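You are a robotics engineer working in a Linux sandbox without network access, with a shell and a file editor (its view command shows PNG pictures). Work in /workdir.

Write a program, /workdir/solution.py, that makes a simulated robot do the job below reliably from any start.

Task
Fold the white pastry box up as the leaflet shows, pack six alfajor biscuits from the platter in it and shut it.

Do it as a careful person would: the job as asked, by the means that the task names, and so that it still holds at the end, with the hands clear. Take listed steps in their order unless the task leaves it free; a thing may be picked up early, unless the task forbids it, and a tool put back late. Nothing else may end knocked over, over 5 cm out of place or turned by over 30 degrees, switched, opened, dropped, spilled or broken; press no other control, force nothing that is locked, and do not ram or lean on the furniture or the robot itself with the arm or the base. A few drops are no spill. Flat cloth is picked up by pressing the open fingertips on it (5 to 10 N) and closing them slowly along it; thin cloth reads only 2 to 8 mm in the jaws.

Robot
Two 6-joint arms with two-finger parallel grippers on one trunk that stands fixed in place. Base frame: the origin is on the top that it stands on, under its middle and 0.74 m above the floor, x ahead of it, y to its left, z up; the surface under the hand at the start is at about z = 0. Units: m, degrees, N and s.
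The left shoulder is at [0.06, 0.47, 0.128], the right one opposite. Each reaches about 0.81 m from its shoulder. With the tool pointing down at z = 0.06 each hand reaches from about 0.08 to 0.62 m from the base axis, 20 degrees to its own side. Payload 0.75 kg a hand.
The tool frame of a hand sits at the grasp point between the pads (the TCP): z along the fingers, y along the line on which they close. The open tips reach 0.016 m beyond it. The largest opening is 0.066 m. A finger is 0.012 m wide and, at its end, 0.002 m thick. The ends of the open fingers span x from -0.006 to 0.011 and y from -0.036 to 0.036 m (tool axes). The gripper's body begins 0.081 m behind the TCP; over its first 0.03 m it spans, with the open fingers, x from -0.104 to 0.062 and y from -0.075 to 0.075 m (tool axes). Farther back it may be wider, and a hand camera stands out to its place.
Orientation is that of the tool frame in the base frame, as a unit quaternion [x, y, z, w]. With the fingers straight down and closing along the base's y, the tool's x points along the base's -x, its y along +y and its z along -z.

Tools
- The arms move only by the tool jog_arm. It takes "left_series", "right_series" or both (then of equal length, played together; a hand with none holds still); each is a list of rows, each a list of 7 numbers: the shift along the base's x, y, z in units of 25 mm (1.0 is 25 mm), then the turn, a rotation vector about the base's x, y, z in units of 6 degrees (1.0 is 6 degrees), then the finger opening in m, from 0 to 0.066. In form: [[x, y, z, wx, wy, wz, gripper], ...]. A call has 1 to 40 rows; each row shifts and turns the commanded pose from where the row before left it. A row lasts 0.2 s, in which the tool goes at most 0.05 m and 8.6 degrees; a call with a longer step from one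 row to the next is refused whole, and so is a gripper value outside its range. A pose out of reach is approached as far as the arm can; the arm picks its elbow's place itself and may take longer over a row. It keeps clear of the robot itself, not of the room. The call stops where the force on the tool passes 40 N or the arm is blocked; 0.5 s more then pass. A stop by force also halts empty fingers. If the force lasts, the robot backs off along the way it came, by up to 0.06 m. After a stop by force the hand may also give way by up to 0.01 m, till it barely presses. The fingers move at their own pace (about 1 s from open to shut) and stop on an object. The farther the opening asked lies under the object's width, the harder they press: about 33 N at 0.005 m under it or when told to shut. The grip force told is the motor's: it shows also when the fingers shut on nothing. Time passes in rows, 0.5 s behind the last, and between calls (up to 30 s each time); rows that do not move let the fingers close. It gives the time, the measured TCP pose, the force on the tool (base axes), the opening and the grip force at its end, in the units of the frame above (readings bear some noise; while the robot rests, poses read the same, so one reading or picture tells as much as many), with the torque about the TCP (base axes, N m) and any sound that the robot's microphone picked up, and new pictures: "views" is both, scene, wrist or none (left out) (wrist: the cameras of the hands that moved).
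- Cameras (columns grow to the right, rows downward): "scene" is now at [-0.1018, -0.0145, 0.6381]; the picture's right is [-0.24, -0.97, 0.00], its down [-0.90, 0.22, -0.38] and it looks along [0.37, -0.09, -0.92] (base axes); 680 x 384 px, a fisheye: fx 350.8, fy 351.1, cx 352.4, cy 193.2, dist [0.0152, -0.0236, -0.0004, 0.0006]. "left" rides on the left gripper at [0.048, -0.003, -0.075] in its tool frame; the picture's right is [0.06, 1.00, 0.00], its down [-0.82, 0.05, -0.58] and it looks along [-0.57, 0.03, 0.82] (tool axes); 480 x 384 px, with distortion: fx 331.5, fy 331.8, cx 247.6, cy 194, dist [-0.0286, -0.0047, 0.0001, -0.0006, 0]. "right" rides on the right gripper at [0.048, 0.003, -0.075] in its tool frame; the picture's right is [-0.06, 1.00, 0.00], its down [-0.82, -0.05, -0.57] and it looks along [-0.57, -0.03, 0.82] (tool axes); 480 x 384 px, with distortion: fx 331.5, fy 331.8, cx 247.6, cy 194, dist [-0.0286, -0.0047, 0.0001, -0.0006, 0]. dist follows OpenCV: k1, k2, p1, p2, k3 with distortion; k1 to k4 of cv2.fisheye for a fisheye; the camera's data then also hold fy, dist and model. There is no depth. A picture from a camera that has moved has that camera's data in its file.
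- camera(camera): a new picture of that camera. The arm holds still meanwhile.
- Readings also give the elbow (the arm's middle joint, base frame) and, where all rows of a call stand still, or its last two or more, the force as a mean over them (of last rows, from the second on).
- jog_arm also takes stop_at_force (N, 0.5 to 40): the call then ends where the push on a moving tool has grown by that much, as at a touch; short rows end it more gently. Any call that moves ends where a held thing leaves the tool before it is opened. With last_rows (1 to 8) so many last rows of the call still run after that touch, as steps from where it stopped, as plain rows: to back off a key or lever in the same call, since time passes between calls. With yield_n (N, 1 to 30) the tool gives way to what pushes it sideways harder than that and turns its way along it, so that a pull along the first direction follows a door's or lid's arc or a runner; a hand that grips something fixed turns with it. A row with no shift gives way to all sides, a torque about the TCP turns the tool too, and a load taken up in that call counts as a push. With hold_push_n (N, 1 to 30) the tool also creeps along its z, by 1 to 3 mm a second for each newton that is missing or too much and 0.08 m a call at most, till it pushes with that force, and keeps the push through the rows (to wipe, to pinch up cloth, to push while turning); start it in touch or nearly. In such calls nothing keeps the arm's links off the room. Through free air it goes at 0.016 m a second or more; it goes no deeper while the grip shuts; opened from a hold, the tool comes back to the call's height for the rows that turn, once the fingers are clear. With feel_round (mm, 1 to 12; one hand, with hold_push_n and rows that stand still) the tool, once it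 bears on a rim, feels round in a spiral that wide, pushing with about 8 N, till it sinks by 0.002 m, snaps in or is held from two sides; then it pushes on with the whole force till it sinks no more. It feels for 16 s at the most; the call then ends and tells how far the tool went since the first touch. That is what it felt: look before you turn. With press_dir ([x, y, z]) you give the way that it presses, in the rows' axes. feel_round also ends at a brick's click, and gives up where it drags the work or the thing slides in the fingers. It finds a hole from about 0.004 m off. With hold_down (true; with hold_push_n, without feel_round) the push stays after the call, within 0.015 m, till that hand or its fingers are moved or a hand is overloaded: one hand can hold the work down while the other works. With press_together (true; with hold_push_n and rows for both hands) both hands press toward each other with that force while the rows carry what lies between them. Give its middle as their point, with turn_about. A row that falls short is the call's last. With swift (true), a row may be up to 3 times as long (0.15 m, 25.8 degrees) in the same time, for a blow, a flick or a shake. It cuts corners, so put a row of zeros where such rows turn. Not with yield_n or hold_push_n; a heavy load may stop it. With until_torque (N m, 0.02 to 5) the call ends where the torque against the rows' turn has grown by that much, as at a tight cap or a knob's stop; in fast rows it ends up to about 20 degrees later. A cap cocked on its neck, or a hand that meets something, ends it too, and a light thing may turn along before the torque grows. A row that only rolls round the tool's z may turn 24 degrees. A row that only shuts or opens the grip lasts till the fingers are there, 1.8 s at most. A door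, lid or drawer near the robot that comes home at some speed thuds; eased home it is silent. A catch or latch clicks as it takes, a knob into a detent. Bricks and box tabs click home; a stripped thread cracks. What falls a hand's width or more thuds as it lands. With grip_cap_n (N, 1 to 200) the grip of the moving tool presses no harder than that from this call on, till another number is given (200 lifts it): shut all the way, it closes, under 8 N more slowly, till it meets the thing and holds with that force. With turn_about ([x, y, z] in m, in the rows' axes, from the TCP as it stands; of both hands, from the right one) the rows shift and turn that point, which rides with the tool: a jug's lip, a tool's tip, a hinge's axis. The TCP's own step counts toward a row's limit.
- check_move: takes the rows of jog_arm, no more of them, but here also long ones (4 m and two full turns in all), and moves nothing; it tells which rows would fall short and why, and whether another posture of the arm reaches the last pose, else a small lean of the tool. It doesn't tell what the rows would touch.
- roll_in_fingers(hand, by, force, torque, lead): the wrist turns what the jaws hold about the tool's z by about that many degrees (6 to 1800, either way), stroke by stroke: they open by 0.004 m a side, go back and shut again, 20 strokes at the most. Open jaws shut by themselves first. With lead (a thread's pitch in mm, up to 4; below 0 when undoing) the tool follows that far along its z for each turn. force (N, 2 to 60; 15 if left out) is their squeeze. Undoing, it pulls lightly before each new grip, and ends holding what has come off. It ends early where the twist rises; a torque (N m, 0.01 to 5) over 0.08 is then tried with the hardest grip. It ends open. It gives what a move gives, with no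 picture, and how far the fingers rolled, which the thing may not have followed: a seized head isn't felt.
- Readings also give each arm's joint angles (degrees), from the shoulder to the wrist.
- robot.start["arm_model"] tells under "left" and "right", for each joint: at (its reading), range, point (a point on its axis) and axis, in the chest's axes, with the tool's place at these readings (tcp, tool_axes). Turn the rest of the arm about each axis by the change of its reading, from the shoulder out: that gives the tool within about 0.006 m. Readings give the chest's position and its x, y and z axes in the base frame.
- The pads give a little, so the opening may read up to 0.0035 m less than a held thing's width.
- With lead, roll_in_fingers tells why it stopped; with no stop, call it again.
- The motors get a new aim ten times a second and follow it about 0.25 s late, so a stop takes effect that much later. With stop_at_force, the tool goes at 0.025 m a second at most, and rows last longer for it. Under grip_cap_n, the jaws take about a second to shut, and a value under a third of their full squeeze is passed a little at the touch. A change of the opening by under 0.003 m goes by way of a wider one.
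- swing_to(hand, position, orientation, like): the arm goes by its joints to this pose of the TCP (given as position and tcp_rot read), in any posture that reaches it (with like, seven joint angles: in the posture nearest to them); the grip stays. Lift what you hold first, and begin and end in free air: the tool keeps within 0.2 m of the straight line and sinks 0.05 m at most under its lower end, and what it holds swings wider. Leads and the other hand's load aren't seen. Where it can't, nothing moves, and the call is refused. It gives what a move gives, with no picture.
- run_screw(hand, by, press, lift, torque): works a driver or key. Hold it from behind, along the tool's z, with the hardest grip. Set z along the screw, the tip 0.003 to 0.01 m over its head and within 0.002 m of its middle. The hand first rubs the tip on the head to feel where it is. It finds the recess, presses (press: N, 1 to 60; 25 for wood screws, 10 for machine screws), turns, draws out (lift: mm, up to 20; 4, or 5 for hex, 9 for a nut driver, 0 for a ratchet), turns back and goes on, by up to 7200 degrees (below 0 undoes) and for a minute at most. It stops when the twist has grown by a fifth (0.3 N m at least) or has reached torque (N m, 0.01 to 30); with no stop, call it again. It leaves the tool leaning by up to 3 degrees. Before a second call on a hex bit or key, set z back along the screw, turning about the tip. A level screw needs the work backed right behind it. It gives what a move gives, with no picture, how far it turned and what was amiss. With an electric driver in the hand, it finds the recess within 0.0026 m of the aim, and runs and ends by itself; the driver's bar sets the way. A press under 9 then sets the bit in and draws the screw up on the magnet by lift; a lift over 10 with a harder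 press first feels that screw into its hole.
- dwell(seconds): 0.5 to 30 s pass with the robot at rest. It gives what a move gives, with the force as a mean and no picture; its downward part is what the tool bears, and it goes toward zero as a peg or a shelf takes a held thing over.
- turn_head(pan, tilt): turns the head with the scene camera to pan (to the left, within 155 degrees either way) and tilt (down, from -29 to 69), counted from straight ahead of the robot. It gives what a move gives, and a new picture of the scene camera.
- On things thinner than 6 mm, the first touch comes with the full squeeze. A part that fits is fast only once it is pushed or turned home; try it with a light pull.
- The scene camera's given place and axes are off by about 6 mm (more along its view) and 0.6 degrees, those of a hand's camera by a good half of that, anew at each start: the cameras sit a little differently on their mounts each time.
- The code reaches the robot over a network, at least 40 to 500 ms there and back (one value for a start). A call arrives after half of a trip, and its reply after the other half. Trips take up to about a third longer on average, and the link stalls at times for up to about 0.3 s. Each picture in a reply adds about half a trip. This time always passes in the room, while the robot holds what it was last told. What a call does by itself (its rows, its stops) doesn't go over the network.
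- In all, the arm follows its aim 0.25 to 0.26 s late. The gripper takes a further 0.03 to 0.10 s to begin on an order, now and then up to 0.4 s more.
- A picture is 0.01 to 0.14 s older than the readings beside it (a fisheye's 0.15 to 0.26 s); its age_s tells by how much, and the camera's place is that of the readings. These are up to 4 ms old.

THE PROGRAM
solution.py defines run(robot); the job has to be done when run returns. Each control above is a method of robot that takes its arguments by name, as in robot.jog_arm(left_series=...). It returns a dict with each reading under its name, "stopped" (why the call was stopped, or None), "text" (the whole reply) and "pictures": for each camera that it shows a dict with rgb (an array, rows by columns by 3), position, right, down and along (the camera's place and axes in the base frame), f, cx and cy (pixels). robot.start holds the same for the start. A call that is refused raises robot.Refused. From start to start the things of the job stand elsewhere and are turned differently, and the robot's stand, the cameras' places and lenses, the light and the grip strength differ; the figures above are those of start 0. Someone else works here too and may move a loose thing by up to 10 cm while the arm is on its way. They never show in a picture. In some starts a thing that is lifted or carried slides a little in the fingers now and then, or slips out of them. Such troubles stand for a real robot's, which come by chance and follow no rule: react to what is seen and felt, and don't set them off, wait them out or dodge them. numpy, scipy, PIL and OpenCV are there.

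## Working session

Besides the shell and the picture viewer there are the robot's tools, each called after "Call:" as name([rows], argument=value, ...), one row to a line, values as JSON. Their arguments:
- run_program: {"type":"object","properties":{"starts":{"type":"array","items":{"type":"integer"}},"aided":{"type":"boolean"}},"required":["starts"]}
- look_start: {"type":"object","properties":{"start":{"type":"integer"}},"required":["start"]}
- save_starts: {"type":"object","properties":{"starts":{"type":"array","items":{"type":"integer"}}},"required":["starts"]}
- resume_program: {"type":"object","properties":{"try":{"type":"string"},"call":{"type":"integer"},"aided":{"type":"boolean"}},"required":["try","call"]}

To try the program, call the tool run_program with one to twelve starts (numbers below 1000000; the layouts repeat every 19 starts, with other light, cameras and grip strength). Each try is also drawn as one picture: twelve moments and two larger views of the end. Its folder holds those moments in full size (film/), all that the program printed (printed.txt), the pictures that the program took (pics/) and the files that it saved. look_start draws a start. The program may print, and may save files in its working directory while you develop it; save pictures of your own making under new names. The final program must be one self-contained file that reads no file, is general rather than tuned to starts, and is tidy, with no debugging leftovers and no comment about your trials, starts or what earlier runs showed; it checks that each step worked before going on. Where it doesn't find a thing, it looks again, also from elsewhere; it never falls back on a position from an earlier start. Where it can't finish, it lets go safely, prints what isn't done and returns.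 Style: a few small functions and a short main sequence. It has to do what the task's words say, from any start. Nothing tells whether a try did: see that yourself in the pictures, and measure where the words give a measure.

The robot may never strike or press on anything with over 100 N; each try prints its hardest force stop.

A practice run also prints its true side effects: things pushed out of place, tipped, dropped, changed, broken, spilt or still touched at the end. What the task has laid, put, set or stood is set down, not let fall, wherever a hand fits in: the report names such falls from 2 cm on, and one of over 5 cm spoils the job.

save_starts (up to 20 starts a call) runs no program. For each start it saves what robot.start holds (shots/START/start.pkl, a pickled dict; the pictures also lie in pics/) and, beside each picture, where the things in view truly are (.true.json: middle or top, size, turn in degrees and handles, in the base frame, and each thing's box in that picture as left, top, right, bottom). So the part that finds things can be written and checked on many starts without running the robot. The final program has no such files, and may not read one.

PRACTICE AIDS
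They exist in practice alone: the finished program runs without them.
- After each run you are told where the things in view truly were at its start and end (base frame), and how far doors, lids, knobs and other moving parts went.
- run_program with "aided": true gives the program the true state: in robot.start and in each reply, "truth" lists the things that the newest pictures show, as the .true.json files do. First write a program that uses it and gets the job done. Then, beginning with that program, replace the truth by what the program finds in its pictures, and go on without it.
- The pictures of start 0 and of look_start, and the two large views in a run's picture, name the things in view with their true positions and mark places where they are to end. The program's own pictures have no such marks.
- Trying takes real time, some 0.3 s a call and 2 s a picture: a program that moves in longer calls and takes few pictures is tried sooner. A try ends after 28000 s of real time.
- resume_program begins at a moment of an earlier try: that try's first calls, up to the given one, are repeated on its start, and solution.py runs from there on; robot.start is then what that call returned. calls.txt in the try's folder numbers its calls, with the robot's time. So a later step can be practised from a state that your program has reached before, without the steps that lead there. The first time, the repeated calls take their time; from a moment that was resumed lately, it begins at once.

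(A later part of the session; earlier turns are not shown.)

Call:
run_program(starts=[38,28,29,30,31,33,36,51,56,41,46,40], aided=true)

```text
start 38: the program ran to its end; ended at 901 s after 389 calls; force stops 0; side effects: none; picture: runs/061_start38/film.png
truly, at the start (base frame, m): white pastry box middle [0.152, -0.103, 0.002], turned 86.0 degrees; alfajor biscuit middle [0.182, 0.134, 0.017], turned 107.0 degrees; white pastry box inside top [0.15, -0.102, 0.003], turned 86.0 degrees; alfajor biscuit middle [0.098, 0.199, 0.017], turned -103.0 degrees; alfajor biscuit middle [0.107, 0.125, 0.017], turned -153.0 degrees; alfajor biscuit middle [0.247, 0.217, 0.017], turned 57.0 degrees; alfajor biscuit middle [0.256, 0.143, 0.017], turned 7.0 degrees; alfajor biscuit middle [0.173, 0.208, 0.017], turned 157.0 degrees; white pastry box left front ear middle [0.235, -0.223, 0.002], turned to -0.0 degrees (shut 90.0, open 0.0); platter middle [0.177, 0.171, 0.006], turned 97.0 degrees; white pastry box left side middle [0.143, -0.216, 0.002], turned to -0.0 degrees (shut 90.0, open 0.0); white pastry box inner wall middle [0.299, -0.114, 0.002], turned to -0.0 degrees (shut 90.0, open 0.0); white pastry box wall top middle [0.271, -0.112, 0.002], turned to -0.0 degrees (shut 90.0, open 0.0); white pastry box front wall middle [0.243, -0.109, 0.002], turned to -0.0 degrees (shut 90.0, open 0.0)
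truly, at the end (base frame, m): white pastry box middle [0.242, -0.011, 0.002], turned -173.0 degrees; alfajor biscuit middle [0.297, -0.033, 0.012], turned 13.0 degrees; white pastry box inside top [0.242, -0.013, 0.003], turned -173.0 degrees; alfajor biscuit middle [0.192, -0.042, 0.012], turned 106.0 degrees; alfajor biscuit middle [0.294, 0.019, 0.012], turned -146.0 degrees; alfajor biscuit middle [0.186, 0.006, 0.012], turned 62.0 degrees; alfajor biscuit middle [0.246, -0.04, 0.012], turned -168.0 degrees; alfajor biscuit middle [0.242, 0.011, 0.012], turned -73.0 degrees; platter middle [0.177, 0.171, 0.006], turned 97.0 degrees; white pastry box wall top middle [0.234, 0.052, 0.052], turned to 80.7 degrees (shut 90.0, open 0.0); white pastry box front wall middle [0.234, 0.055, 0.027], turned to 89.5 degrees (shut 90.0, open 0.0); white pastry box inner wall middle [0.235, 0.048, 0.028], turned to 98.3 degrees (shut 90.0, open 0.0); white pastry box right front ear middle [0.175, 0.045, 0.027], turned to 89.6 degrees (shut 90.0, open 0.0); white pastry box left side middle [0.33, -0.001, 0.027], turned to 89.8 degrees (shut 90.0, open 0.0); white pastry box left lid wing middle [0.327, -0.006, 0.029], turned to 89.3 degrees (shut 90.0, open 0.0); white pastry box lid middle [0.243, -0.018, 0.048], turned to 95.4 degrees (shut 90.0, open 0.0)
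truly, parts that move: white pastry box left front ear turns from 90 (shut) to 0 (open) degrees: -0 at the start, -50.4 to 164.1 on the way, 83.2 at the end; white pastry box left side turns from 90 (shut) to 0 (open) degrees: -0 at the start, -0.1 to 153.3 on the way, 89.8 at the end; white pastry box inner wall turns from 90 (shut) to 0 (open) degrees: -0 at the start, -0 to 109.6 on the way, 98.3 at the end; white pastry box wall top turns from 90 (shut) to 0 (open) degrees: -0 at the start, -0.2 to 97.6 on the way, 80.7 at the end; white pastry box front wall turns from 90 (shut) to 0 (open) degrees: -0 at the start, -0.1 to 91.2 on the way, 89.5 at the end; white pastry box right front ear turns from 90 (shut) to 0 (open) degrees: -0 at the start, -54.1 to 170.6 on the way, 89.6 at the end; white pastry box left back ear turns from 90 (shut) to 0 (open) degrees: 0 at the start, -50.4 to 172 on the way, 89.9 at the end; white pastry box right side turns from 90 (shut) to 0 (open) degrees: -0 at the start, -0.1 to 154.5 on the way, 89.8 at the end

start 28: the program ran to its end; ended at 1032 s after 430 calls; force stops 0; side effects: none; picture: runs/061_start28/film.png
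truly, at the start (base frame, m): white pastry box middle [0.181, -0.048, 0.002], turned 80.0 degrees; alfajor biscuit middle [0.191, 0.271, 0.017], turned 151.0 degrees; white pastry box inside top [0.179, -0.048, 0.003], turned 80.0 degrees; alfajor biscuit middle [0.267, 0.198, 0.017], turned 1.0 degrees; alfajor biscuit middle [0.192, 0.197, 0.017], turned 101.0 degrees; alfajor biscuit middle [0.117, 0.196, 0.017], turned -159.0 degrees; alfajor biscuit middle [0.116, 0.27, 0.017], turned -109.0 degrees; alfajor biscuit middle [0.266, 0.272, 0.017], turned 51.0 degrees; platter middle [0.191, 0.234, 0.006], turned 91.0 degrees; white pastry box left front ear middle [0.253, -0.176, 0.002], turned to -0.0 degrees (shut 90.0, open 0.0); white pastry box right front ear middle [0.292, 0.049, 0.002], turned to -0.0 degrees (shut 90.0, open 0.0); white pastry box right side middle [0.201, 0.064, 0.002], turned to -0.0 degrees (shut 90.0, open 0.0); white pastry box left side middle [0.162, -0.161, 0.002], turned to -0.0 degrees (shut 90.0, open 0.0); white pastry box right back ear middle [0.111, 0.08, 0.002], turned to 0.0 degrees (shut 90.0, open 0.0); white pastry box inner wall middle [0.327, -0.073, 0.002], turned to -0.0 degrees (shut 90.0, open 0.0)
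truly, at the end (base frame, m): white pastry box middle [0.231, -0.006, 0.002], turned -174.0 degrees; alfajor biscuit middle [0.286, -0.027, 0.012], turned 106.0 degrees; white pastry box inside top [0.232, -0.007, 0.003], turned -174.0 degrees; alfajor biscuit middle [0.181, -0.035, 0.012], turned 5.0 degrees; alfajor biscuit middle [0.28, 0.024, 0.012], turned -153.0 degrees; alfajor biscuit middle [0.176, 0.015, 0.012], turned 152.0 degrees; alfajor biscuit middle [0.234, -0.034, 0.012], turned 86.0 degrees; alfajor biscuit middle [0.229, 0.018, 0.012], turned -79.0 degrees; platter middle [0.191, 0.234, 0.006], turned 91.0 degrees; white pastry box wall top middle [0.225, 0.058, 0.052], turned to 81.0 degrees (shut 90.0, open 0.0); white pastry box front wall middle [0.224, 0.061, 0.027], turned to 89.5 degrees (shut 90.0, open 0.0); white pastry box inner wall middle [0.225, 0.054, 0.028], turned to 98.1 degrees (shut 90.0, open 0.0); white pastry box left side middle [0.32, 0.004, 0.027], turned to 89.8 degrees (shut 90.0, open 0.0); white pastry box lid middle [0.232, -0.013, 0.048], turned to 95.4 degrees (shut 90.0, open 0.0); white pastry box back wall middle [0.238, -0.073, 0.027], turned to 87.6 degrees (shut 90.0, open 0.0); white pastry box left back ear middle [0.299, -0.062, 0.027], turned to 89.5 degrees (shut 90.0, open 0.0)
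truly, parts that move: white pastry box left front ear turns from 90 (shut) to 0 (open) degrees: -0 at the start, -55.2 to 166.5 on the way, 89.6 at the end; white pastry box right front ear turns from 90 (shut) to 0 (open) degrees: -0 at the start, -58.5 to 169.1 on the way, 89.6 at the end; white pastry box right side turns from 90 (shut) to 0 (open) degrees: -0 at the start, -0.1 to 155.8 on the way, 89.8 at the end; white pastry box left side turns from 90 (shut) to 0 (open) degrees: -0 at the start, -0.1 to 154.7 on the way, 89.8 at the end; white pastry box right back ear turns from 90 (shut) to 0 (open) degrees: 0 at the start, -58.4 to 172 on the way, 89.5 at the end; white pastry box inner wall turns from 90 (shut) to 0 (open) degrees: -0 at the start, -0 to 109.2 on the way, 98.1 at the end; white pastry box wall top turns from 90 (shut) to 0 (open) degrees: -0 at the start, -0.2 to 98 on the way, 81 at the end; white pastry box front wall turns from 90 (shut) to 0 (open) degrees: -0 at the start, -0.1 to 91.2 on the way, 89.5 at the end

start 29: the program ran to its end; ended at 862 s after 363 calls; force stops 1, the hardest at 42 N; side effects: none; picture: runs/061_start29/film.png
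truly, at the start (base frame, m): white pastry box middle [0.191, -0.166, 0.002], turned -180.0 degrees; alfajor biscuit middle [0.254, 0.194, 0.017], turned 40.0 degrees; white pastry box inside top [0.191, -0.168, 0.003], turned -180.0 degrees; alfajor biscuit middle [0.242, 0.121, 0.017], turned -10.0 degrees; alfajor biscuit middle [0.094, 0.146, 0.017], turned -170.0 degrees; alfajor biscuit middle [0.168, 0.134, 0.017], turned 90.0 degrees; alfajor biscuit middle [0.18, 0.206, 0.017], turned 140.0 degrees; alfajor biscuit middle [0.106, 0.219, 0.017], turned -120.0 degrees; white pastry box left front ear middle [0.304, -0.073, 0.002], turned to -0.0 degrees (shut 90.0, open 0.0); white pastry box left side middle [0.305, -0.165, 0.002], turned to -0.0 degrees (shut 90.0, open 0.0); white pastry box wall top middle [0.19, -0.046, 0.002], turned to -0.0 degrees (shut 90.0, open 0.0); white pastry box front wall middle [0.19, -0.074, 0.002], turned to -0.0 degrees (shut 90.0, open 0.0); white pastry box inner wall middle [0.19, -0.018, 0.002], turned to -0.0 degrees (shut 90.0, open 0.0); white pastry box left back ear middle [0.305, -0.257, 0.002], turned to 0.0 degrees (shut 90.0, open 0.0); white pastry box back wall middle [0.191, -0.258, 0.002], turned to -0.0 degrees (shut 90.0, open 0.0); platter middle [0.174, 0.17, 0.006], turned 80.0 degrees
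truly, at the end (base frame, m): white pastry box middle [0.231, -0.017, 0.002], turned -173.0 degrees; alfajor biscuit middle [0.284, -0.035, 0.012], turned -4.0 degrees; white pastry box inside top [0.231, -0.018, 0.003], turned -173.0 degrees; alfajor biscuit middle [0.18, -0.045, 0.012], turned 96.0 degrees; alfajor biscuit middle [0.282, 0.014, 0.012], turned 47.0 degrees; alfajor biscuit middle [0.175, 0.003, 0.012], turned -163.0 degrees; alfajor biscuit middle [0.233, -0.041, 0.012], turned 176.0 degrees; alfajor biscuit middle [0.229, 0.008, 0.012], turned -90.0 degrees; platter middle [0.174, 0.17, 0.006], turned 80.0 degrees; white pastry box wall top middle [0.223, 0.047, 0.052], turned to 82.3 degrees (shut 90.0, open 0.0); white pastry box front wall middle [0.223, 0.05, 0.027], turned to 89.5 degrees (shut 90.0, open 0.0); white pastry box inner wall middle [0.224, 0.043, 0.028], turned to 96.8 degrees (shut 90.0, open 0.0); white pastry box right front ear middle [0.164, 0.039, 0.027], turned to 89.6 degrees (shut 90.0, open 0.0); white pastry box back wall middle [0.239, -0.083, 0.027], turned to 89.2 degrees (shut 90.0, open 0.0); white pastry box left side middle [0.319, -0.006, 0.027], turned to 89.6 degrees (shut 90.0, open 0.0); white pastry box lid middle [0.232, -0.022, 0.048], turned to 93.9 degrees (shut 90.0, open 0.0)
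truly, parts that move: white pastry box left front ear turns from 90 (shut) to 0 (open) degrees: -0 at the start, -51.8 to 167.1 on the way, 85.2 at the end; white pastry box left side turns from 90 (shut) to 0 (open) degrees: -0 at the start, -0 to 153.6 on the way, 89.6 at the end; white pastry box wall top turns from 90 (shut) to 0 (open) degrees: -0 at the start, -0.1 to 98.3 on the way, 82.3 at the end; white pastry box front wall turns from 90 (shut) to 0 (open) degrees: -0 at the start, -0.1 to 91 on the way, 89.5 at the end; white pastry box inner wall turns from 90 (shut) to 0 (open) degrees: -0 at the start, -0 to 107.5 on the way, 96.8 at the end; white pastry box left back ear turns from 90 (shut) to 0 (open) degrees: 0 at the start, -51.7 to 172 on the way, 89.6 at the end; white pastry box back wall turns from 90 (shut) to 0 (open) degrees: -0 at the start, -0.3 to 90.5 on the way, 89.2 at the end; white pastry box left lid wing turns from 90 (shut) to 0 (open) degrees: 0 at the start, 0 to 172 on the way, 90.7 at the end

start 30: the program ran to its end; ended at 872 s after 387 calls; force stops 1, the hardest at 40 N; side effects: none; picture: runs/061_start30/film.png
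truly, at the start (base frame, m): white pastry box middle [0.253, -0.105, 0.002], turned 147.0 degrees; alfajor biscuit middle [0.274, 0.181, 0.017], turned -7.0 degrees; white pastry box inside top [0.252, -0.107, 0.003], turned 147.0 degrees; alfajor biscuit middle [0.2, 0.191, 0.017], turned 93.0 degrees; alfajor biscuit middle [0.21, 0.265, 0.017], turned 143.0 degrees; alfajor biscuit middle [0.126, 0.201, 0.017], turned -167.0 degrees; alfajor biscuit middle [0.135, 0.274, 0.017], turned -117.0 degrees; alfajor biscuit middle [0.284, 0.255, 0.017], turned 43.0 degrees; white pastry box left lid wing middle [0.24, -0.313, 0.002], turned to 0.0 degrees (shut 90.0, open 0.0); white pastry box left back ear middle [0.298, -0.244, 0.002], turned to 0.0 degrees (shut 90.0, open 0.0); white pastry box left side middle [0.349, -0.168, 0.002], turned to -0.0 degrees (shut 90.0, open 0.0); white pastry box lid flap middle [0.11, -0.323, 0.002], turned to 0.0 degrees (shut 90.0, open 0.0); white pastry box lid middle [0.155, -0.254, 0.002], turned to -0.0 degrees (shut 90.0, open 0.0); platter middle [0.205, 0.228, 0.006], turned 83.0 degrees; white pastry box back wall middle [0.203, -0.182, 0.002], turned to -0.0 degrees (shut 90.0, open 0.0); white pastry box left front ear middle [0.4, -0.091, 0.002], turned to -0.0 degrees (shut 90.0, open 0.0)
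truly, at the end (base frame, m): white pastry box middle [0.235, -0.011, 0.002], turned -173.0 degrees; alfajor biscuit middle [0.291, -0.031, 0.012], turned -3.0 degrees; white pastry box inside top [0.235, -0.013, 0.003], turned -173.0 degrees; alfajor biscuit middle [0.185, -0.041, 0.012], turned 98.0 degrees; alfajor biscuit middle [0.283, 0.019, 0.012], turned -160.0 degrees; alfajor biscuit middle [0.179, 0.006, 0.012], turned 47.0 degrees; alfajor biscuit middle [0.238, -0.039, 0.012], turned 179.0 degrees; alfajor biscuit middle [0.232, 0.009, 0.012], turned -87.0 degrees; platter middle [0.205, 0.228, 0.006], turned 83.0 degrees; white pastry box wall top middle [0.228, 0.052, 0.052], turned to 82.1 degrees (shut 90.0, open 0.0); white pastry box front wall middle [0.227, 0.055, 0.027], turned to 89.5 degrees (shut 90.0, open 0.0); white pastry box inner wall middle [0.228, 0.048, 0.028], turned to 97.0 degrees (shut 90.0, open 0.0); white pastry box right front ear middle [0.168, 0.045, 0.027], turned to 89.6 degrees (shut 90.0, open 0.0); white pastry box left side middle [0.323, -0.001, 0.027], turned to 89.7 degrees (shut 90.0, open 0.0); white pastry box lid middle [0.236, -0.018, 0.048], turned to 94.8 degrees (shut 90.0, open 0.0); white pastry box back wall middle [0.243, -0.078, 0.027], turned to 88.3 degrees (shut 90.0, open 0.0)
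truly, parts that move: white pastry box left lid wing turns from 90 (shut) to 0 (open) degrees: 0 at the start, 0 to 172 on the way, 90.3 at the end; white pastry box left back ear turns from 90 (shut) to 0 (open) degrees: 0 at the start, -57.5 to 172 on the way, 89.5 at the end; white pastry box left side turns from 90 (shut) to 0 (open) degrees: -0 at the start, -0 to 155.5 on the way, 89.7 at the end; white pastry box lid flap turns from 90 (shut) to 0 (open) degrees: 0 at the start, 0 to 105.3 on the way, 85 at the end; white pastry box lid turns from 90 (shut) to 0 (open) degrees: -0 at the start, -0.1 to 94.8 on the way, 94.8 at the end; white pastry box back wall turns from 90 (shut) to 0 (open) degrees: -0 at the start, -0.2 to 90.6 on the way, 88.3 at the end; white pastry box left front ear turns from 90 (shut) to 0 (open) degrees: -0 at the start, -57.5 to 165.9 on the way, 83.9 at the end; white pastry box right front ear turns from 90 (shut) to 0 (open) degrees: -0 at the start, -48.8 to 169.6 on the way, 89.6 at the end

start 31: the program ran to its end; ended at 988 s after 381 calls; force stops 0; side effects: none; picture: runs/061_start31/film.png
truly, at the start (base frame, m): white pastry box middle [0.25, -0.077, 0.002], turned 174.0 degrees; alfajor biscuit middle [0.224, 0.169, 0.017], turned 106.0 degrees; white pastry box inside top [0.25, -0.078, 0.003], turned 174.0 degrees; alfajor biscuit middle [0.141, 0.234, 0.017], turned -104.0 degrees; alfajor biscuit middle [0.149, 0.161, 0.017], turned -154.0 degrees; alfajor biscuit middle [0.298, 0.177, 0.017], turned 6.0 degrees; alfajor biscuit middle [0.291, 0.25, 0.017], turned 56.0 degrees; alfajor biscuit middle [0.216, 0.242, 0.017], turned 156.0 degrees; white pastry box left lid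 wing middle [0.334, -0.268, 0.002], turned to 0.0 degrees (shut 90.0, open 0.0); white pastry box lid flap middle [0.223, -0.336, 0.002], turned to 0.0 degrees (shut 90.0, open 0.0); white pastry box lid middle [0.232, -0.254, 0.002], turned to -0.0 degrees (shut 90.0, open 0.0); white pastry box left back ear middle [0.354, -0.179, 0.002], turned to 0.0 degrees (shut 90.0, open 0.0); platter middle [0.22, 0.206, 0.006], turned 96.0 degrees; white pastry box back wall middle [0.241, -0.168, 0.002], turned to -0.0 degrees (shut 90.0, open 0.0); white pastry box right lid wing middle [0.129, -0.246, 0.002], turned to 0.0 degrees (shut 90.0, open 0.0); white pastry box inner wall middle [0.266, 0.071, 0.002], turned to -0.0 degrees (shut 90.0, open 0.0)
truly, at the end (base frame, m): white pastry box middle [0.231, -0.014, 0.002], turned -173.0 degrees; alfajor biscuit middle [0.285, -0.031, 0.012], turned 112.0 degrees; white pastry box inside top [0.232, -0.016, 0.003], turned -173.0 degrees; alfajor biscuit middle [0.181, -0.044, 0.012], turned -147.0 degrees; alfajor biscuit middle [0.282, 0.019, 0.012], turned 14.0 degrees; alfajor biscuit middle [0.175, 0.003, 0.012], turned 163.0 degrees; alfajor biscuit middle [0.234, -0.043, 0.012], turned -67.0 degrees; alfajor biscuit middle [0.23, 0.008, 0.012], turned 88.0 degrees; platter middle [0.22, 0.206, 0.006], turned 96.0 degrees; white pastry box wall top middle [0.224, 0.049, 0.052], turned to 85.0 degrees (shut 90.0, open 0.0); white pastry box front wall middle [0.223, 0.052, 0.027], turned to 89.5 degrees (shut 90.0, open 0.0); white pastry box inner wall middle [0.224, 0.045, 0.027], turned to 95.4 degrees (shut 90.0, open 0.0); white pastry box lid flap middle [0.225, 0.041, 0.024], turned to 83.0 degrees (shut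 90.0, open 0.0); white pastry box left side middle [0.32, -0.003, 0.027], turned to 89.8 degrees (shut 90.0, open 0.0); white pastry box back wall middle [0.24, -0.081, 0.027], turned to 87.8 degrees (shut 90.0, open 0.0); white pastry box lid middle [0.232, -0.021, 0.048], turned to 95.3 degrees (shut 90.0, open 0.0)
truly, parts that move: white pastry box left lid wing turns from 90 (shut) to 0 (open) degrees: 0 at the start, 0 to 172 on the way, 91.5 at the end; white pastry box lid flap turns from 90 (shut) to 0 (open) degrees: 0 at the start, 0 to 107 on the way, 83 at the end; white pastry box lid turns from 90 (shut) to 0 (open) degrees: -0 at the start, -0.1 to 95.3 on the way, 95.3 at the end; white pastry box left back ear turns from 90 (shut) to 0 (open) degrees: 0 at the start, -49.1 to 172 on the way, 89.5 at the end; white pastry box back wall turns from 90 (shut) to 0 (open) degrees: -0 at the start, -0.6 to 90.6 on the way, 87.8 at the end; white pastry box right lid wing turns from 90 (shut) to 0 (open) degrees: 0 at the start, 0 to 172 on the way, 90.2 at the end; white pastry box inner wall turns from 90 (shut) to 0 (open) degrees: -0 at the start, -0 to 108.4 on the way, 95.4 at the end; white pastry box front wall turns from 90 (shut) to 0 (open) degrees: -0 at the start, -0.1 to 91.2 on the way, 89.5 at the end

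start 33: the program ran to its end; ended at 871 s after 373 calls; force stops 0; side effects: none; picture: runs/061_start33/film.png
truly, at the start (base frame, m): white pastry box middle [0.176, -0.175, 0.002], turned 174.0 degrees; alfajor biscuit middle [0.152, 0.185, 0.017], turned 143.0 degrees; white pastry box inside top [0.176, -0.177, 0.003], turned 174.0 degrees; alfajor biscuit middle [0.142, 0.111, 0.017], turned 93.0 degrees; alfajor biscuit middle [0.077, 0.194, 0.017], turned -117.0 degrees; alfajor biscuit middle [0.217, 0.102, 0.017], turned -7.0 degrees; alfajor biscuit middle [0.068, 0.121, 0.017], turned -167.0 degrees; alfajor biscuit middle [0.226, 0.175, 0.017], turned 43.0 degrees; white pastry box left front ear middle [0.3, -0.096, 0.002], turned to -0.0 degrees (shut 90.0, open 0.0); white pastry box left side middle [0.289, -0.188, 0.002], turned to -0.0 degrees (shut 90.0, open 0.0); white pastry box inner wall middle [0.192, -0.028, 0.002], turned to -0.0 degrees (shut 90.0, open 0.0); white pastry box wall top middle [0.189, -0.056, 0.002], turned to -0.0 degrees (shut 90.0, open 0.0); white pastry box front wall middle [0.186, -0.084, 0.002], turned to -0.0 degrees (shut 90.0, open 0.0); white pastry box left back ear middle [0.279, -0.278, 0.002], turned to 0.0 degrees (shut 90.0, open 0.0); platter middle [0.147, 0.148, 0.006], turned 83.0 degrees; white pastry box right front ear middle [0.073, -0.071, 0.002], turned to -0.0 degrees (shut 90.0, open 0.0)
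truly, at the end (base frame, m): white pastry box middle [0.231, -0.024, 0.002], turned -173.0 degrees; alfajor biscuit middle [0.285, -0.042, 0.012], turned -1.0 degrees; white pastry box inside top [0.231, -0.026, 0.003], turned -173.0 degrees; alfajor biscuit middle [0.181, -0.054, 0.012], turned 101.0 degrees; alfajor biscuit middle [0.281, 0.007, 0.012], turned 50.0 degrees; alfajor biscuit middle [0.176, -0.007, 0.012], turned -161.0 degrees; alfajor biscuit middle [0.235, -0.049, 0.012], turned -179.0 degrees; alfajor biscuit middle [0.231, -0.001, 0.012], turned -85.0 degrees; platter middle [0.147, 0.148, 0.006], turned 83.0 degrees; white pastry box wall top middle [0.222, 0.039, 0.052], turned to 81.9 degrees (shut 90.0, open 0.0); white pastry box front wall middle [0.222, 0.042, 0.027], turned to 89.5 degrees (shut 90.0, open 0.0); white pastry box inner wall middle [0.223, 0.035, 0.028], turned to 97.2 degrees (shut 90.0, open 0.0); white pastry box back wall middle [0.239, -0.09, 0.027], turned to 89.3 degrees (shut 90.0, open 0.0); white pastry box left back ear middle [0.299, -0.079, 0.027], turned to 89.5 degrees (shut 90.0, open 0.0); white pastry box left side middle [0.319, -0.013, 0.027], turned to 89.6 degrees (shut 90.0, open 0.0); white pastry box right back ear middle [0.178, -0.095, 0.027], turned to 89.5 degrees (shut 90.0, open 0.0)
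truly, parts that move: white pastry box left front ear turns from 90 (shut) to 0 (open) degrees: -0 at the start, -46.9 to 167.1 on the way, 89.7 at the end; white pastry box left side turns from 90 (shut) to 0 (open) degrees: -0 at the start, -0 to 152.4 on the way, 89.6 at the end; white pastry box inner wall turns from 90 (shut) to 0 (open) degrees: -0 at the start, -0 to 108.3 on the way, 97.2 at the end; white pastry box wall top turns from 90 (shut) to 0 (open) degrees: -0 at the start, -0.1 to 97.8 on the way, 81.9 at the end; white pastry box front wall turns from 90 (shut) to 0 (open) degrees: -0 at the start, -0.1 to 91.3 on the way, 89.5 at the end; white pastry box left back ear turns from 90 (shut) to 0 (open) degrees: 0 at the start, -46.9 to 172 on the way, 89.5 at the end; white pastry box right front ear turns from 90 (shut) to 0 (open) degrees: -0 at the start, -64.7 to 171.5 on the way, 89.6 at the end; white pastry box left lid wing turns from 90 (shut) to 0 (open) degrees: 0 at the start, 0 to 172 on the way, 90.7 at the end

start 36: the program ran to its end; ended at 1063 s after 432 calls; force stops 0; side effects: none; picture: runs/061_start36/film.png
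truly, at the start (base frame, m): white pastry box middle [0.284, -0.103, 0.002], turned 66.0 degrees; alfajor biscuit middle [0.268, 0.125, 0.017], turned 89.0 degrees; white pastry box inside top [0.282, -0.102, 0.003], turned 66.0 degrees; alfajor biscuit middle [0.356, 0.183, 0.017], turned 39.0 degrees; alfajor biscuit middle [0.209, 0.212, 0.017], turned -121.0 degrees; alfajor biscuit middle [0.342, 0.11, 0.017], turned -11.0 degrees; alfajor biscuit middle [0.283, 0.198, 0.017], turned 139.0 degrees; alfajor biscuit middle [0.195, 0.14, 0.017], turned -171.0 degrees; white pastry box right side middle [0.331, 0.001, 0.002], turned to -0.0 degrees (shut 90.0, open 0.0); white pastry box right front ear middle [0.415, -0.037, 0.002], turned to -0.0 degrees (shut 90.0, open 0.0); white pastry box front wall middle [0.368, -0.141, 0.002], turned to -0.0 degrees (shut 90.0, open 0.0); white pastry box wall top middle [0.393, -0.152, 0.002], turned to -0.0 degrees (shut 90.0, open 0.0); white pastry box right back ear middle [0.247, 0.038, 0.002], turned to 0.0 degrees (shut 90.0, open 0.0); white pastry box inner wall middle [0.419, -0.164, 0.002], turned to -0.0 degrees (shut 90.0, open 0.0); white pastry box back wall middle [0.2, -0.065, 0.002], turned to -0.0 degrees (shut 90.0, open 0.0); white pastry box left side middle [0.237, -0.207, 0.002], turned to -0.0 degrees (shut 90.0, open 0.0)
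truly, at the end (base frame, m): white pastry box middle [0.23, -0.008, 0.002], turned -174.0 degrees; alfajor biscuit middle [0.285, -0.029, 0.012], turned 94.0 degrees; white pastry box inside top [0.23, -0.01, 0.003], turned -174.0 degrees; alfajor biscuit middle [0.178, -0.04, 0.012], turned -164.0 degrees; alfajor biscuit middle [0.281, 0.021, 0.012], turned -6.0 degrees; alfajor biscuit middle [0.174, 0.009, 0.012], turned 145.0 degrees; alfajor biscuit middle [0.233, -0.035, 0.012], turned -86.0 degrees; alfajor biscuit middle [0.228, 0.015, 0.012], turned 69.0 degrees; platter middle [0.275, 0.161, 0.006], turned 79.0 degrees; white pastry box wall top middle [0.223, 0.055, 0.052], turned to 83.0 degrees (shut 90.0, open 0.0); white pastry box front wall middle [0.222, 0.058, 0.027], turned to 89.5 degrees (shut 90.0, open 0.0); white pastry box inner wall middle [0.223, 0.052, 0.028], turned to 97.0 degrees (shut 90.0, open 0.0); white pastry box lid flap middle [0.224, 0.047, 0.024], turned to 83.2 degrees (shut 90.0, open 0.0); white pastry box right front ear middle [0.163, 0.048, 0.027], turned to 89.6 degrees (shut 90.0, open 0.0); white pastry box left side middle [0.318, 0.002, 0.027], turned to 89.8 degrees (shut 90.0, open 0.0); white pastry box left lid wing middle [0.314, -0.004, 0.029], turned to 90.2 degrees (shut 90.0, open 0.0)
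truly, parts that move: white pastry box right side turns from 90 (shut) to 0 (open) degrees: -0 at the start, -0.1 to 155.1 on the way, 89 at the end; white pastry box right front ear turns from 90 (shut) to 0 (open) degrees: -0 at the start, -56.7 to 170.9 on the way, 89.6 at the end; white pastry box front wall turns from 90 (shut) to 0 (open) degrees: -0 at the start, -0.1 to 91.3 on the way, 89.5 at the end; white pastry box wall top turns from 90 (shut) to 0 (open) degrees: -0 at the start, -0.2 to 96.9 on the way, 83 at the end; white pastry box right back ear turns from 90 (shut) to 0 (open) degrees: 0 at the start, -56.6 to 172 on the way, 89.5 at the end; white pastry box inner wall turns from 90 (shut) to 0 (open) degrees: -0 at the start, -0 to 110.4 on the way, 97 at the end; white pastry box back wall turns from 90 (shut) to 0 (open) degrees: -0 at the start, -0.6 to 90.6 on the way, 87.6 at the end; white pastry box left side turns from 90 (shut) to 0 (open) degrees: -0 at the start, -0.1 to 155.5 on the way, 89.8 at the end

start 51: the program ran to its end; ended at 896 s after 378 calls; force stops 0; side effects: none; picture: runs/061_start51/film.png
truly, at the start (base frame, m): white pastry box middle [0.158, 0.119, 0.002], turned -115.0 degrees; alfajor biscuit middle [0.219, -0.205, 0.017], turned 58.0 degrees; white pastry box inside top [0.16, 0.118, 0.003], turned -115.0 degrees; alfajor biscuit middle [0.235, -0.133, 0.017], turned 8.0 degrees; alfajor biscuit middle [0.161, -0.117, 0.017], turned -92.0 degrees; alfajor biscuit middle [0.146, -0.189, 0.017], turned -42.0 degrees; alfajor biscuit middle [0.072, -0.173, 0.017], turned -142.0 degrees; alfajor biscuit middle [0.088, -0.101, 0.017], turned 168.0 degrees; white pastry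 box lid middle [0.32, 0.043, 0.002], turned to -0.0 degrees (shut 90.0, open 0.0); white pastry box lid flap middle [0.394, 0.009, 0.002], turned to 0.0 degrees (shut 90.0, open 0.0); pastry box leaflet middle [0.552, 0.065, 0.133], turned -76.0 degrees; white pastry box left lid wing middle [0.366, 0.135, 0.002], turned to 0.0 degrees (shut 90.0, open 0.0); white pastry box back wall middle [0.242, 0.08, 0.002], turned to -0.0 degrees (shut 90.0, open 0.0); white pastry box right lid wing middle [0.279, -0.051, 0.002], turned to 0.0 degrees (shut 90.0, open 0.0); white pastry box left back ear middle [0.29, 0.184, 0.002], turned to 0.0 degrees (shut 90.0, open 0.0); white pastry box right back ear middle [0.193, -0.023, 0.002], turned to 0.0 degrees (shut 90.0, open 0.0)
truly, at the end (base frame, m): white pastry box middle [0.232, 0.029, 0.002], turned -8.0 degrees; platter middle [0.153, -0.153, 0.006], turned -102.0 degrees; white pastry box wall top middle [0.223, -0.034, 0.052], turned to 80.6 degrees (shut 90.0, open 0.0); white pastry box front wall middle [0.222, -0.037, 0.027], turned to 89.5 degrees (shut 90.0, open 0.0); white pastry box lid flap middle [0.224, -0.026, 0.024], turned to 85.2 degrees (shut 90.0, open 0.0); white pastry box back wall middle [0.241, 0.096, 0.027], turned to 88.4 degrees (shut 90.0, open 0.0); white pastry box left front ear middle [0.163, -0.025, 0.027], turned to 89.6 degrees (shut 90.0, open 0.0); white pastry box right back ear middle [0.301, 0.083, 0.027], turned to 89.5 degrees (shut 90.0, open 0.0); white pastry box left back ear middle [0.18, 0.101, 0.027], turned to 89.5 degrees (shut 90.0, open 0.0); white pastry box right side middle [0.32, 0.017, 0.027], turned to 89.7 degrees (shut 90.0, open 0.0); white pastry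 box right lid wing middle [0.316, 0.022, 0.029], turned to 90.1 degrees (shut 90.0, open 0.0); white pastry box lid middle [0.232, 0.036, 0.048], turned to 94.7 degrees (shut 90.0, open 0.0); white pastry box left lid wing middle [0.148, 0.046, 0.029], turned to 89.6 degrees (shut 90.0, open 0.0); white pastry box left side middle [0.143, 0.042, 0.027], turned to 89.7 degrees (shut 90.0, open 0.0); pastry box leaflet middle [0.553, 0.065, 0.133], turned -76.0 degrees
truly, parts that move: white pastry box lid turns from 90 (shut) to 0 (open) degrees: -0 at the start, -0.1 to 94.7 on the way, 94.7 at the end; white pastry box lid flap turns from 90 (shut) to 0 (open) degrees: 0 at the start, 0 to 109.5 on the way, 85.2 at the end; white pastry box left lid wing turns from 90 (shut) to 0 (open) degrees: 0 at the start, 0 to 172 on the way, 89.6 at the end; white pastry box back wall turns from 90 (shut) to 0 (open) degrees: -0 at the start, -0.6 to 90.5 on the way, 88.4 at the end; white pastry box right lid wing turns from 90 (shut) to 0 (open) degrees: 0 at the start, 0 to 172 on the way, 90.1 at the end; white pastry box left back ear turns from 90 (shut) to 0 (open) degrees: 0 at the start, -53 to 172 on the way, 89.5 at the end; white pastry box right back ear turns from 90 (shut) to 0 (open) degrees: 0 at the start, -51.3 to 172 on the way, 89.5 at the end; white pastry box left side turns from 90 (shut) to 0 (open) degrees: -0 at the start, -0 to 154 on the way, 89.7 at the end

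start 56: the program ran to its end; ended at 943 s after 372 calls; force stops 0; side effects: none; picture: runs/061_start56/film.png
truly, at the start (base frame, m): white pastry box middle [0.145, 0.112, 0.002], turned -91.0 degrees; alfajor biscuit middle [0.14, -0.201, 0.017], turned -37.0 degrees; white pastry box inside top [0.147, 0.112, 0.003], turned -91.0 degrees; alfajor biscuit middle [0.223, -0.138, 0.017], turned 13.0 degrees; alfajor biscuit middle [0.149, -0.128, 0.017], turned -87.0 degrees; alfajor biscuit middle [0.075, -0.118, 0.017], turned 173.0 degrees; alfajor biscuit middle [0.214, -0.211, 0.017], turned 63.0 degrees; alfajor biscuit middle [0.065, -0.192, 0.017], turned -137.0 degrees; white pastry box left lid wing middle [0.329, 0.211, 0.002], turned to 0.0 degrees (shut 90.0, open 0.0); white pastry box left back ear middle [0.239, 0.224, 0.002], turned to 0.0 degrees (shut 90.0, open 0.0); white pastry box left side middle [0.148, 0.226, 0.002], turned to -0.0 degrees (shut 90.0, open 0.0); white pastry box lid flap middle [0.405, 0.106, 0.002], turned to 0.0 degrees (shut 90.0, open 0.0); white pastry box lid middle [0.323, 0.108, 0.002], turned to -0.0 degrees (shut 90.0, open 0.0); white pastry box back wall middle [0.237, 0.11, 0.002], turned to -0.0 degrees (shut 90.0, open 0.0); platter middle [0.144, -0.165, 0.006], turned -97.0 degrees
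truly, at the end (base frame, m): white pastry box middle [0.229, 0.023, 0.002], turned -7.0 degrees; platter middle [0.144, -0.165, 0.006], turned -97.0 degrees; white pastry box wall top middle [0.222, -0.04, 0.052], turned to 81.4 degrees (shut 90.0, open 0.0); white pastry box front wall middle [0.221, -0.043, 0.027], turned to 89.5 degrees (shut 90.0, open 0.0); white pastry box lid flap middle [0.223, -0.032, 0.024], turned to 85.5 degrees (shut 90.0, open 0.0); white pastry box back wall middle [0.237, 0.09, 0.027], turned to 88.7 degrees (shut 90.0, open 0.0); white pastry box right side middle [0.318, 0.012, 0.027], turned to 89.7 degrees (shut 90.0, open 0.0); white pastry box right lid wing middle [0.314, 0.017, 0.029], turned to 90.6 degrees (shut 90.0, open 0.0); white pastry box right back ear middle [0.298, 0.079, 0.027], turned to 89.5 degrees (shut 90.0, open 0.0); white pastry box left back ear middle [0.176, 0.093, 0.027], turned to 89.5 degrees (shut 90.0, open 0.0); white pastry box lid middle [0.23, 0.029, 0.048], turned to 94.4 degrees (shut 90.0, open 0.0); pastry box leaflet middle [0.552, -0.037, 0.133], turned -81.0 degrees; white pastry box left side middle [0.141, 0.034, 0.027], turned to 89.7 degrees (shut 90.0, open 0.0); white pastry box left lid wing middle [0.146, 0.037, 0.029], turned to 89.9 degrees (shut 90.0, open 0.0)
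truly, parts that move: white pastry box left lid wing turns from 90 (shut) to 0 (open) degrees: 0 at the start, 0 to 172 on the way, 89.9 at the end; white pastry box left back ear turns from 90 (shut) to 0 (open) degrees: 0 at the start, -63 to 172 on the way, 89.5 at the end; white pastry box left side turns from 90 (shut) to 0 (open) degrees: -0 at the start, -0 to 157 on the way, 89.7 at the end; white pastry box lid flap turns from 90 (shut) to 0 (open) degrees: 0 at the start, 0 to 102.9 on the way, 85.5 at the end; white pastry box lid turns from 90 (shut) to 0 (open) degrees: -0 at the start, -0.1 to 94.4 on the way, 94.4 at the end; white pastry box back wall turns from 90 (shut) to 0 (open) degrees: -0 at the start, -0.6 to 90.5 on the way, 88.7 at the end; white pastry box left front ear turns from 90 (shut) to 0 (open) degrees: -0 at the start, -63.1 to 166.4 on the way, 89.6 at the end; white pastry box right back ear turns from 90 (shut) to 0 (open) degrees: 0 at the start, -53.9 to 171.1 on the way, 89.5 at the end

start 41: the program ran to its end; ended at 828 s after 361 calls; force stops 0; side effects: none; picture: runs/061_start41/film.png
truly, at the start (base frame, m): white pastry box middle [0.153, -0.173, 0.002], turned 161.0 degrees; alfajor biscuit middle [0.109, 0.113, 0.017], turned -148.0 degrees; white pastry box inside top [0.153, -0.175, 0.003], turned 161.0 degrees; alfajor biscuit middle [0.167, 0.201, 0.017], turned 162.0 degrees; alfajor biscuit middle [0.182, 0.128, 0.017], turned 112.0 degrees; alfajor biscuit middle [0.094, 0.185, 0.017], turned -98.0 degrees; alfajor biscuit middle [0.256, 0.144, 0.017], turned 12.0 degrees; alfajor biscuit middle [0.241, 0.216, 0.017], turned 62.0 degrees; white pastry box inner wall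 middle [0.201, -0.033, 0.002], turned to -0.0 degrees (shut 90.0, open 0.0); white pastry box left front ear middle [0.291, -0.122, 0.002], turned to -0.0 degrees (shut 90.0, open 0.0); white pastry box wall top middle [0.192, -0.059, 0.002], turned to -0.0 degrees (shut 90.0, open 0.0); white pastry box front wall middle [0.183, -0.086, 0.002], turned to -0.0 degrees (shut 90.0, open 0.0); white pastry box left side middle [0.261, -0.21, 0.002], turned to -0.0 degrees (shut 90.0, open 0.0); platter middle [0.175, 0.164, 0.006], turned 102.0 degrees; white pastry box right front ear middle [0.075, -0.049, 0.002], turned to -0.0 degrees (shut 90.0, open 0.0); white pastry box right side middle [0.045, -0.136, 0.002], turned to -0.0 degrees (shut 90.0, open 0.0)
truly, at the end (base frame, m): white pastry box middle [0.232, -0.018, 0.002], turned -174.0 degrees; alfajor biscuit middle [0.287, -0.035, 0.012], turned 118.0 degrees; white pastry box inside top [0.232, -0.019, 0.003], turned -174.0 degrees; alfajor biscuit middle [0.183, -0.046, 0.012], turned 15.0 degrees; alfajor biscuit middle [0.282, 0.014, 0.012], turned -138.0 degrees; alfajor biscuit middle [0.177, -0.001, 0.012], turned 167.0 degrees; alfajor biscuit middle [0.237, -0.046, 0.012], turned 93.0 degrees; alfajor biscuit middle [0.232, 0.004, 0.012], turned -68.0 degrees; platter middle [0.175, 0.164, 0.006], turned 102.0 degrees; white pastry box wall top middle [0.225, 0.045, 0.052], turned to 81.1 degrees (shut 90.0, open 0.0); white pastry box front wall middle [0.225, 0.049, 0.027], turned to 89.5 degrees (shut 90.0, open 0.0); white pastry box inner wall middle [0.225, 0.042, 0.028], turned to 98.0 degrees (shut 90.0, open 0.0); white pastry box back wall middle [0.24, -0.084, 0.027], turned to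 89.2 degrees (shut 90.0, open 0.0); white pastry box left back ear middle [0.3, -0.074, 0.027], turned to 90.0 degrees (shut 90.0, open 0.0); white pastry box left side middle [0.321, -0.008, 0.027], turned to 89.6 degrees (shut 90.0, open 0.0); white pastry box right back ear middle [0.179, -0.088, 0.027], turned to 89.5 degrees (shut 90.0, open 0.0)
truly, parts that move: white pastry box inner wall turns from 90 (shut) to 0 (open) degrees: -0 at the start, -0 to 109.8 on the way, 98 at the end; white pastry box left front ear turns from 90 (shut) to 0 (open) degrees: -0 at the start, -57.8 to 166.5 on the way, 89.6 at the end; white pastry box wall top turns from 90 (shut) to 0 (open) degrees: -0 at the start, -0.1 to 98.3 on the way, 81.1 at the end; white pastry box front wall turns from 90 (shut) to 0 (open) degrees: -0 at the start, -0.2 to 91.2 on the way, 89.5 at the end; white pastry box left side turns from 90 (shut) to 0 (open) degrees: -0 at the start, -0 to 155.6 on the way, 89.6 at the end; white pastry box right front ear turns from 90 (shut) to 0 (open) degrees: -0 at the start, -66 to 169.9 on the way, 89.6 at the end; white pastry box right side turns from 90 (shut) to 0 (open) degrees: -0 at the start, -0 to 158 on the way, 89.6 at the end; white pastry box left lid wing turns from 90 (shut) to 0 (open) degrees: 0 at the start, 0 to 172 on the way, 90.6 at the end

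start 46: the program ran to its end; ended at 1062 s after 460 calls; force stops 0; side effects: none; picture: runs/061_start46/film.png
truly, at the start (base frame, m): white pastry box middle [0.231, -0.151, 0.002], turned -145.0 degrees; alfajor biscuit middle [0.283, 0.246, 0.017], turned 43.0 degrees; white pastry box inside top [0.232, -0.153, 0.003], turned -145.0 degrees; alfajor biscuit middle [0.199, 0.182, 0.017], turned 93.0 degrees; alfajor biscuit middle [0.125, 0.191, 0.017], turned -167.0 degrees; alfajor biscuit middle [0.209, 0.255, 0.017], turned 143.0 degrees; alfajor biscuit middle [0.135, 0.265, 0.017], turned -117.0 degrees; alfajor biscuit middle [0.274, 0.172, 0.017], turned -7.0 degrees; white pastry box left front ear middle [0.271, -0.01, 0.002], turned to -0.0 degrees (shut 90.0, open 0.0); white pastry box left side middle [0.325, -0.085, 0.002], turned to 0.0 degrees (shut 90.0, open 0.0); white pastry box front wall middle [0.178, -0.076, 0.002], turned to -0.0 degrees (shut 90.0, open 0.0); white pastry box wall top middle [0.162, -0.053, 0.002], turned to -0.0 degrees (shut 90.0, open 0.0); white pastry box inner wall middle [0.146, -0.031, 0.002], turned to -0.0 degrees (shut 90.0, open 0.0); white pastry box left back ear middle [0.377, -0.16, 0.002], turned to 0.0 degrees (shut 90.0, open 0.0); white pastry box back wall middle [0.285, -0.226, 0.002], turned to -0.0 degrees (shut 90.0, open 0.0); platter middle [0.204, 0.219, 0.006], turned 83.0 degrees
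truly, at the end (base frame, m): white pastry box middle [0.235, -0.009, 0.002], turned -176.0 degrees; alfajor biscuit middle [0.288, -0.029, 0.012], turned -6.0 degrees; white pastry box inside top [0.235, -0.011, 0.003], turned -176.0 degrees; alfajor biscuit middle [0.183, -0.037, 0.012], turned 97.0 degrees; alfajor biscuit middle [0.286, 0.022, 0.012], turned -164.0 degrees; alfajor biscuit middle [0.179, 0.015, 0.012], turned 47.0 degrees; alfajor biscuit middle [0.236, -0.036, 0.012], turned 177.0 degrees; alfajor biscuit middle [0.233, 0.015, 0.012], turned -88.0 degrees; platter middle [0.204, 0.219, 0.006], turned 83.0 degrees; white pastry box wall top middle [0.23, 0.054, 0.052], turned to 90.9 degrees (shut 90.0, open 0.0); white pastry box front wall middle [0.23, 0.057, 0.027], turned to 89.5 degrees (shut 90.0, open 0.0); white pastry box inner wall middle [0.23, 0.051, 0.027], turned to 89.7 degrees (shut 90.0, open 0.0); white pastry box lid flap middle [0.231, 0.046, 0.024], turned to 82.7 degrees (shut 90.0, open 0.0); white pastry box left side middle [0.324, -0.002, 0.027], turned to 89.8 degrees (shut 90.0, open 0.0); white pastry box lid middle [0.236, -0.016, 0.048], turned to 95.4 degrees (shut 90.0, open 0.0); white pastry box back wall middle [0.24, -0.077, 0.027], turned to 87.7 degrees (shut 90.0, open 0.0)
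truly, parts that move: white pastry box left front ear turns from 90 (shut) to 0 (open) degrees: -0 at the start, -50 to 167.7 on the way, 89.6 at the end; white pastry box left side turns from 90 (shut) to 0 (open) degrees: 0 at the start, 0 to 153.2 on the way, 89.8 at the end; white pastry box front wall turns from 90 (shut) to 0 (open) degrees: -0 at the start, -0 to 91.3 on the way, 89.5 at the end; white pastry box wall top turns from 90 (shut) to 0 (open) degrees: -0 at the start, -0.4 to 97.8 on the way, 90.9 at the end; white pastry box inner wall turns from 90 (shut) to 0 (open) degrees: -0 at the start, -0 to 109.3 on the way, 89.7 at the end; white pastry box left back ear turns from 90 (shut) to 0 (open) degrees: 0 at the start, -50 to 171.4 on the way, 89.6 at the end; white pastry box back wall turns from 90 (shut) to 0 (open) degrees: -0 at the start, -0.6 to 90.6 on the way, 87.7 at the end; white pastry box right lid wing turns from 90 (shut) to 0 (open) degrees: 0 at the start, 0 to 172 on the way, 88.7 at the end

start 40: the program ran to its end; ended at 1008 s after 405 calls; force stops 0; side effects: none; picture: runs/061_start40/film.png
truly, at the start (base frame, m): white pastry box middle [0.185, -0.05, 0.002], turned 99.0 degrees; alfajor biscuit middle [0.154, 0.219, 0.017], turned -105.0 degrees; white pastry box inside top [0.184, -0.05, 0.003], turned 99.0 degrees; alfajor biscuit middle [0.304, 0.231, 0.017], turned 55.0 degrees; alfajor biscuit middle [0.16, 0.145, 0.017], turned -155.0 degrees; alfajor biscuit middle [0.235, 0.151, 0.017], turned 105.0 degrees; alfajor biscuit middle [0.31, 0.157, 0.017], turned 5.0 degrees; alfajor biscuit middle [0.229, 0.225, 0.017], turned 155.0 degrees; platter middle [0.232, 0.188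, 0.006], turned 95.0 degrees; white pastry box left front ear middle [0.295, -0.147, 0.002], turned to -0.0 degrees (shut 90.0, open 0.0); white pastry box left side middle [0.204, -0.162, 0.002], turned to -0.0 degrees (shut 90.0, open 0.0); white pastry box right front ear middle [0.258, 0.078, 0.002], turned to -0.0 degrees (shut 90.0, open 0.0)
truly, at the end (base frame, m): white pastry box middle [0.226, -0.018, 0.002], turned -173.0 degrees; alfajor biscuit middle [0.175, -0.05, 0.012], turned 106.0 degrees; white pastry box inside top [0.226, -0.02, 0.003], turned -173.0 degrees; alfajor biscuit middle [0.28, -0.037, 0.012], turned -146.0 degrees; alfajor biscuit middle [0.279, 0.01, 0.012], turned 11.0 degrees; alfajor biscuit middle [0.169, 0.0, 0.012], turned 161.0 degrees; alfajor biscuit middle [0.229, -0.045, 0.012], turned -69.0 degrees; alfajor biscuit middle [0.226, 0.001, 0.012], turned 86.0 degrees; platter middle [0.232, 0.188, 0.006], turned 95.0 degrees; white pastry box wall top middle [0.218, 0.045, 0.052], turned to 83.0 degrees (shut 90.0, open 0.0); white pastry box front wall middle [0.218, 0.048, 0.027], turned to 89.5 degrees (shut 90.0, open 0.0); white pastry box inner wall middle [0.219, 0.041, 0.028], turned to 97.2 degrees (shut 90.0, open 0.0); white pastry box lid flap middle [0.219, 0.037, 0.024], turned to 84.8 degrees (shut 90.0, open 0.0); white pastry box back wall middle [0.234, -0.085, 0.027], turned to 89.1 degrees (shut 90.0, open 0.0); white pastry box left side middle [0.314, -0.008, 0.027], turned to 89.6 degrees (shut 90.0, open 0.0); white pastry box left lid wing middle [0.31, -0.012, 0.029], turned to 90.8 degrees (shut 90.0, open 0.0)
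truly, parts that move: white pastry box left front ear turns from 90 (shut) to 0 (open) degrees: -0 at the start, -61 to 166.7 on the way, 85.4 at the end; white pastry box left side turns from 90 (shut) to 0 (open) degrees: -0 at the start, -0.1 to 156.5 on the way, 89.6 at the end; white pastry box right front ear turns from 90 (shut) to 0 (open) degrees: -0 at the start, -72.8 to 169.9 on the way, 89.6 at the end; white pastry box right side turns from 90 (shut) to 0 (open) degrees: -0 at the start, -0 to 159.6 on the way, 89.6 at the end; white pastry box left back ear turns from 90 (shut) to 0 (open) degrees: 0 at the start, -60.9 to 172 on the way, 90.2 at the end; white pastry box inner wall turns from 90 (shut) to 0 (open) degrees: -0 at the start, -0 to 105.9 on the way, 97.2 at the end; white pastry box wall top turns from 90 (shut) to 0 (open) degrees: -0 at the start, -0.1 to 98.3 on the way, 83 at the end; white pastry box front wall turns from 90 (shut) to 0 (open) degrees: -0 at the start, -0.1 to 91 on the way, 89.5 at the end
```

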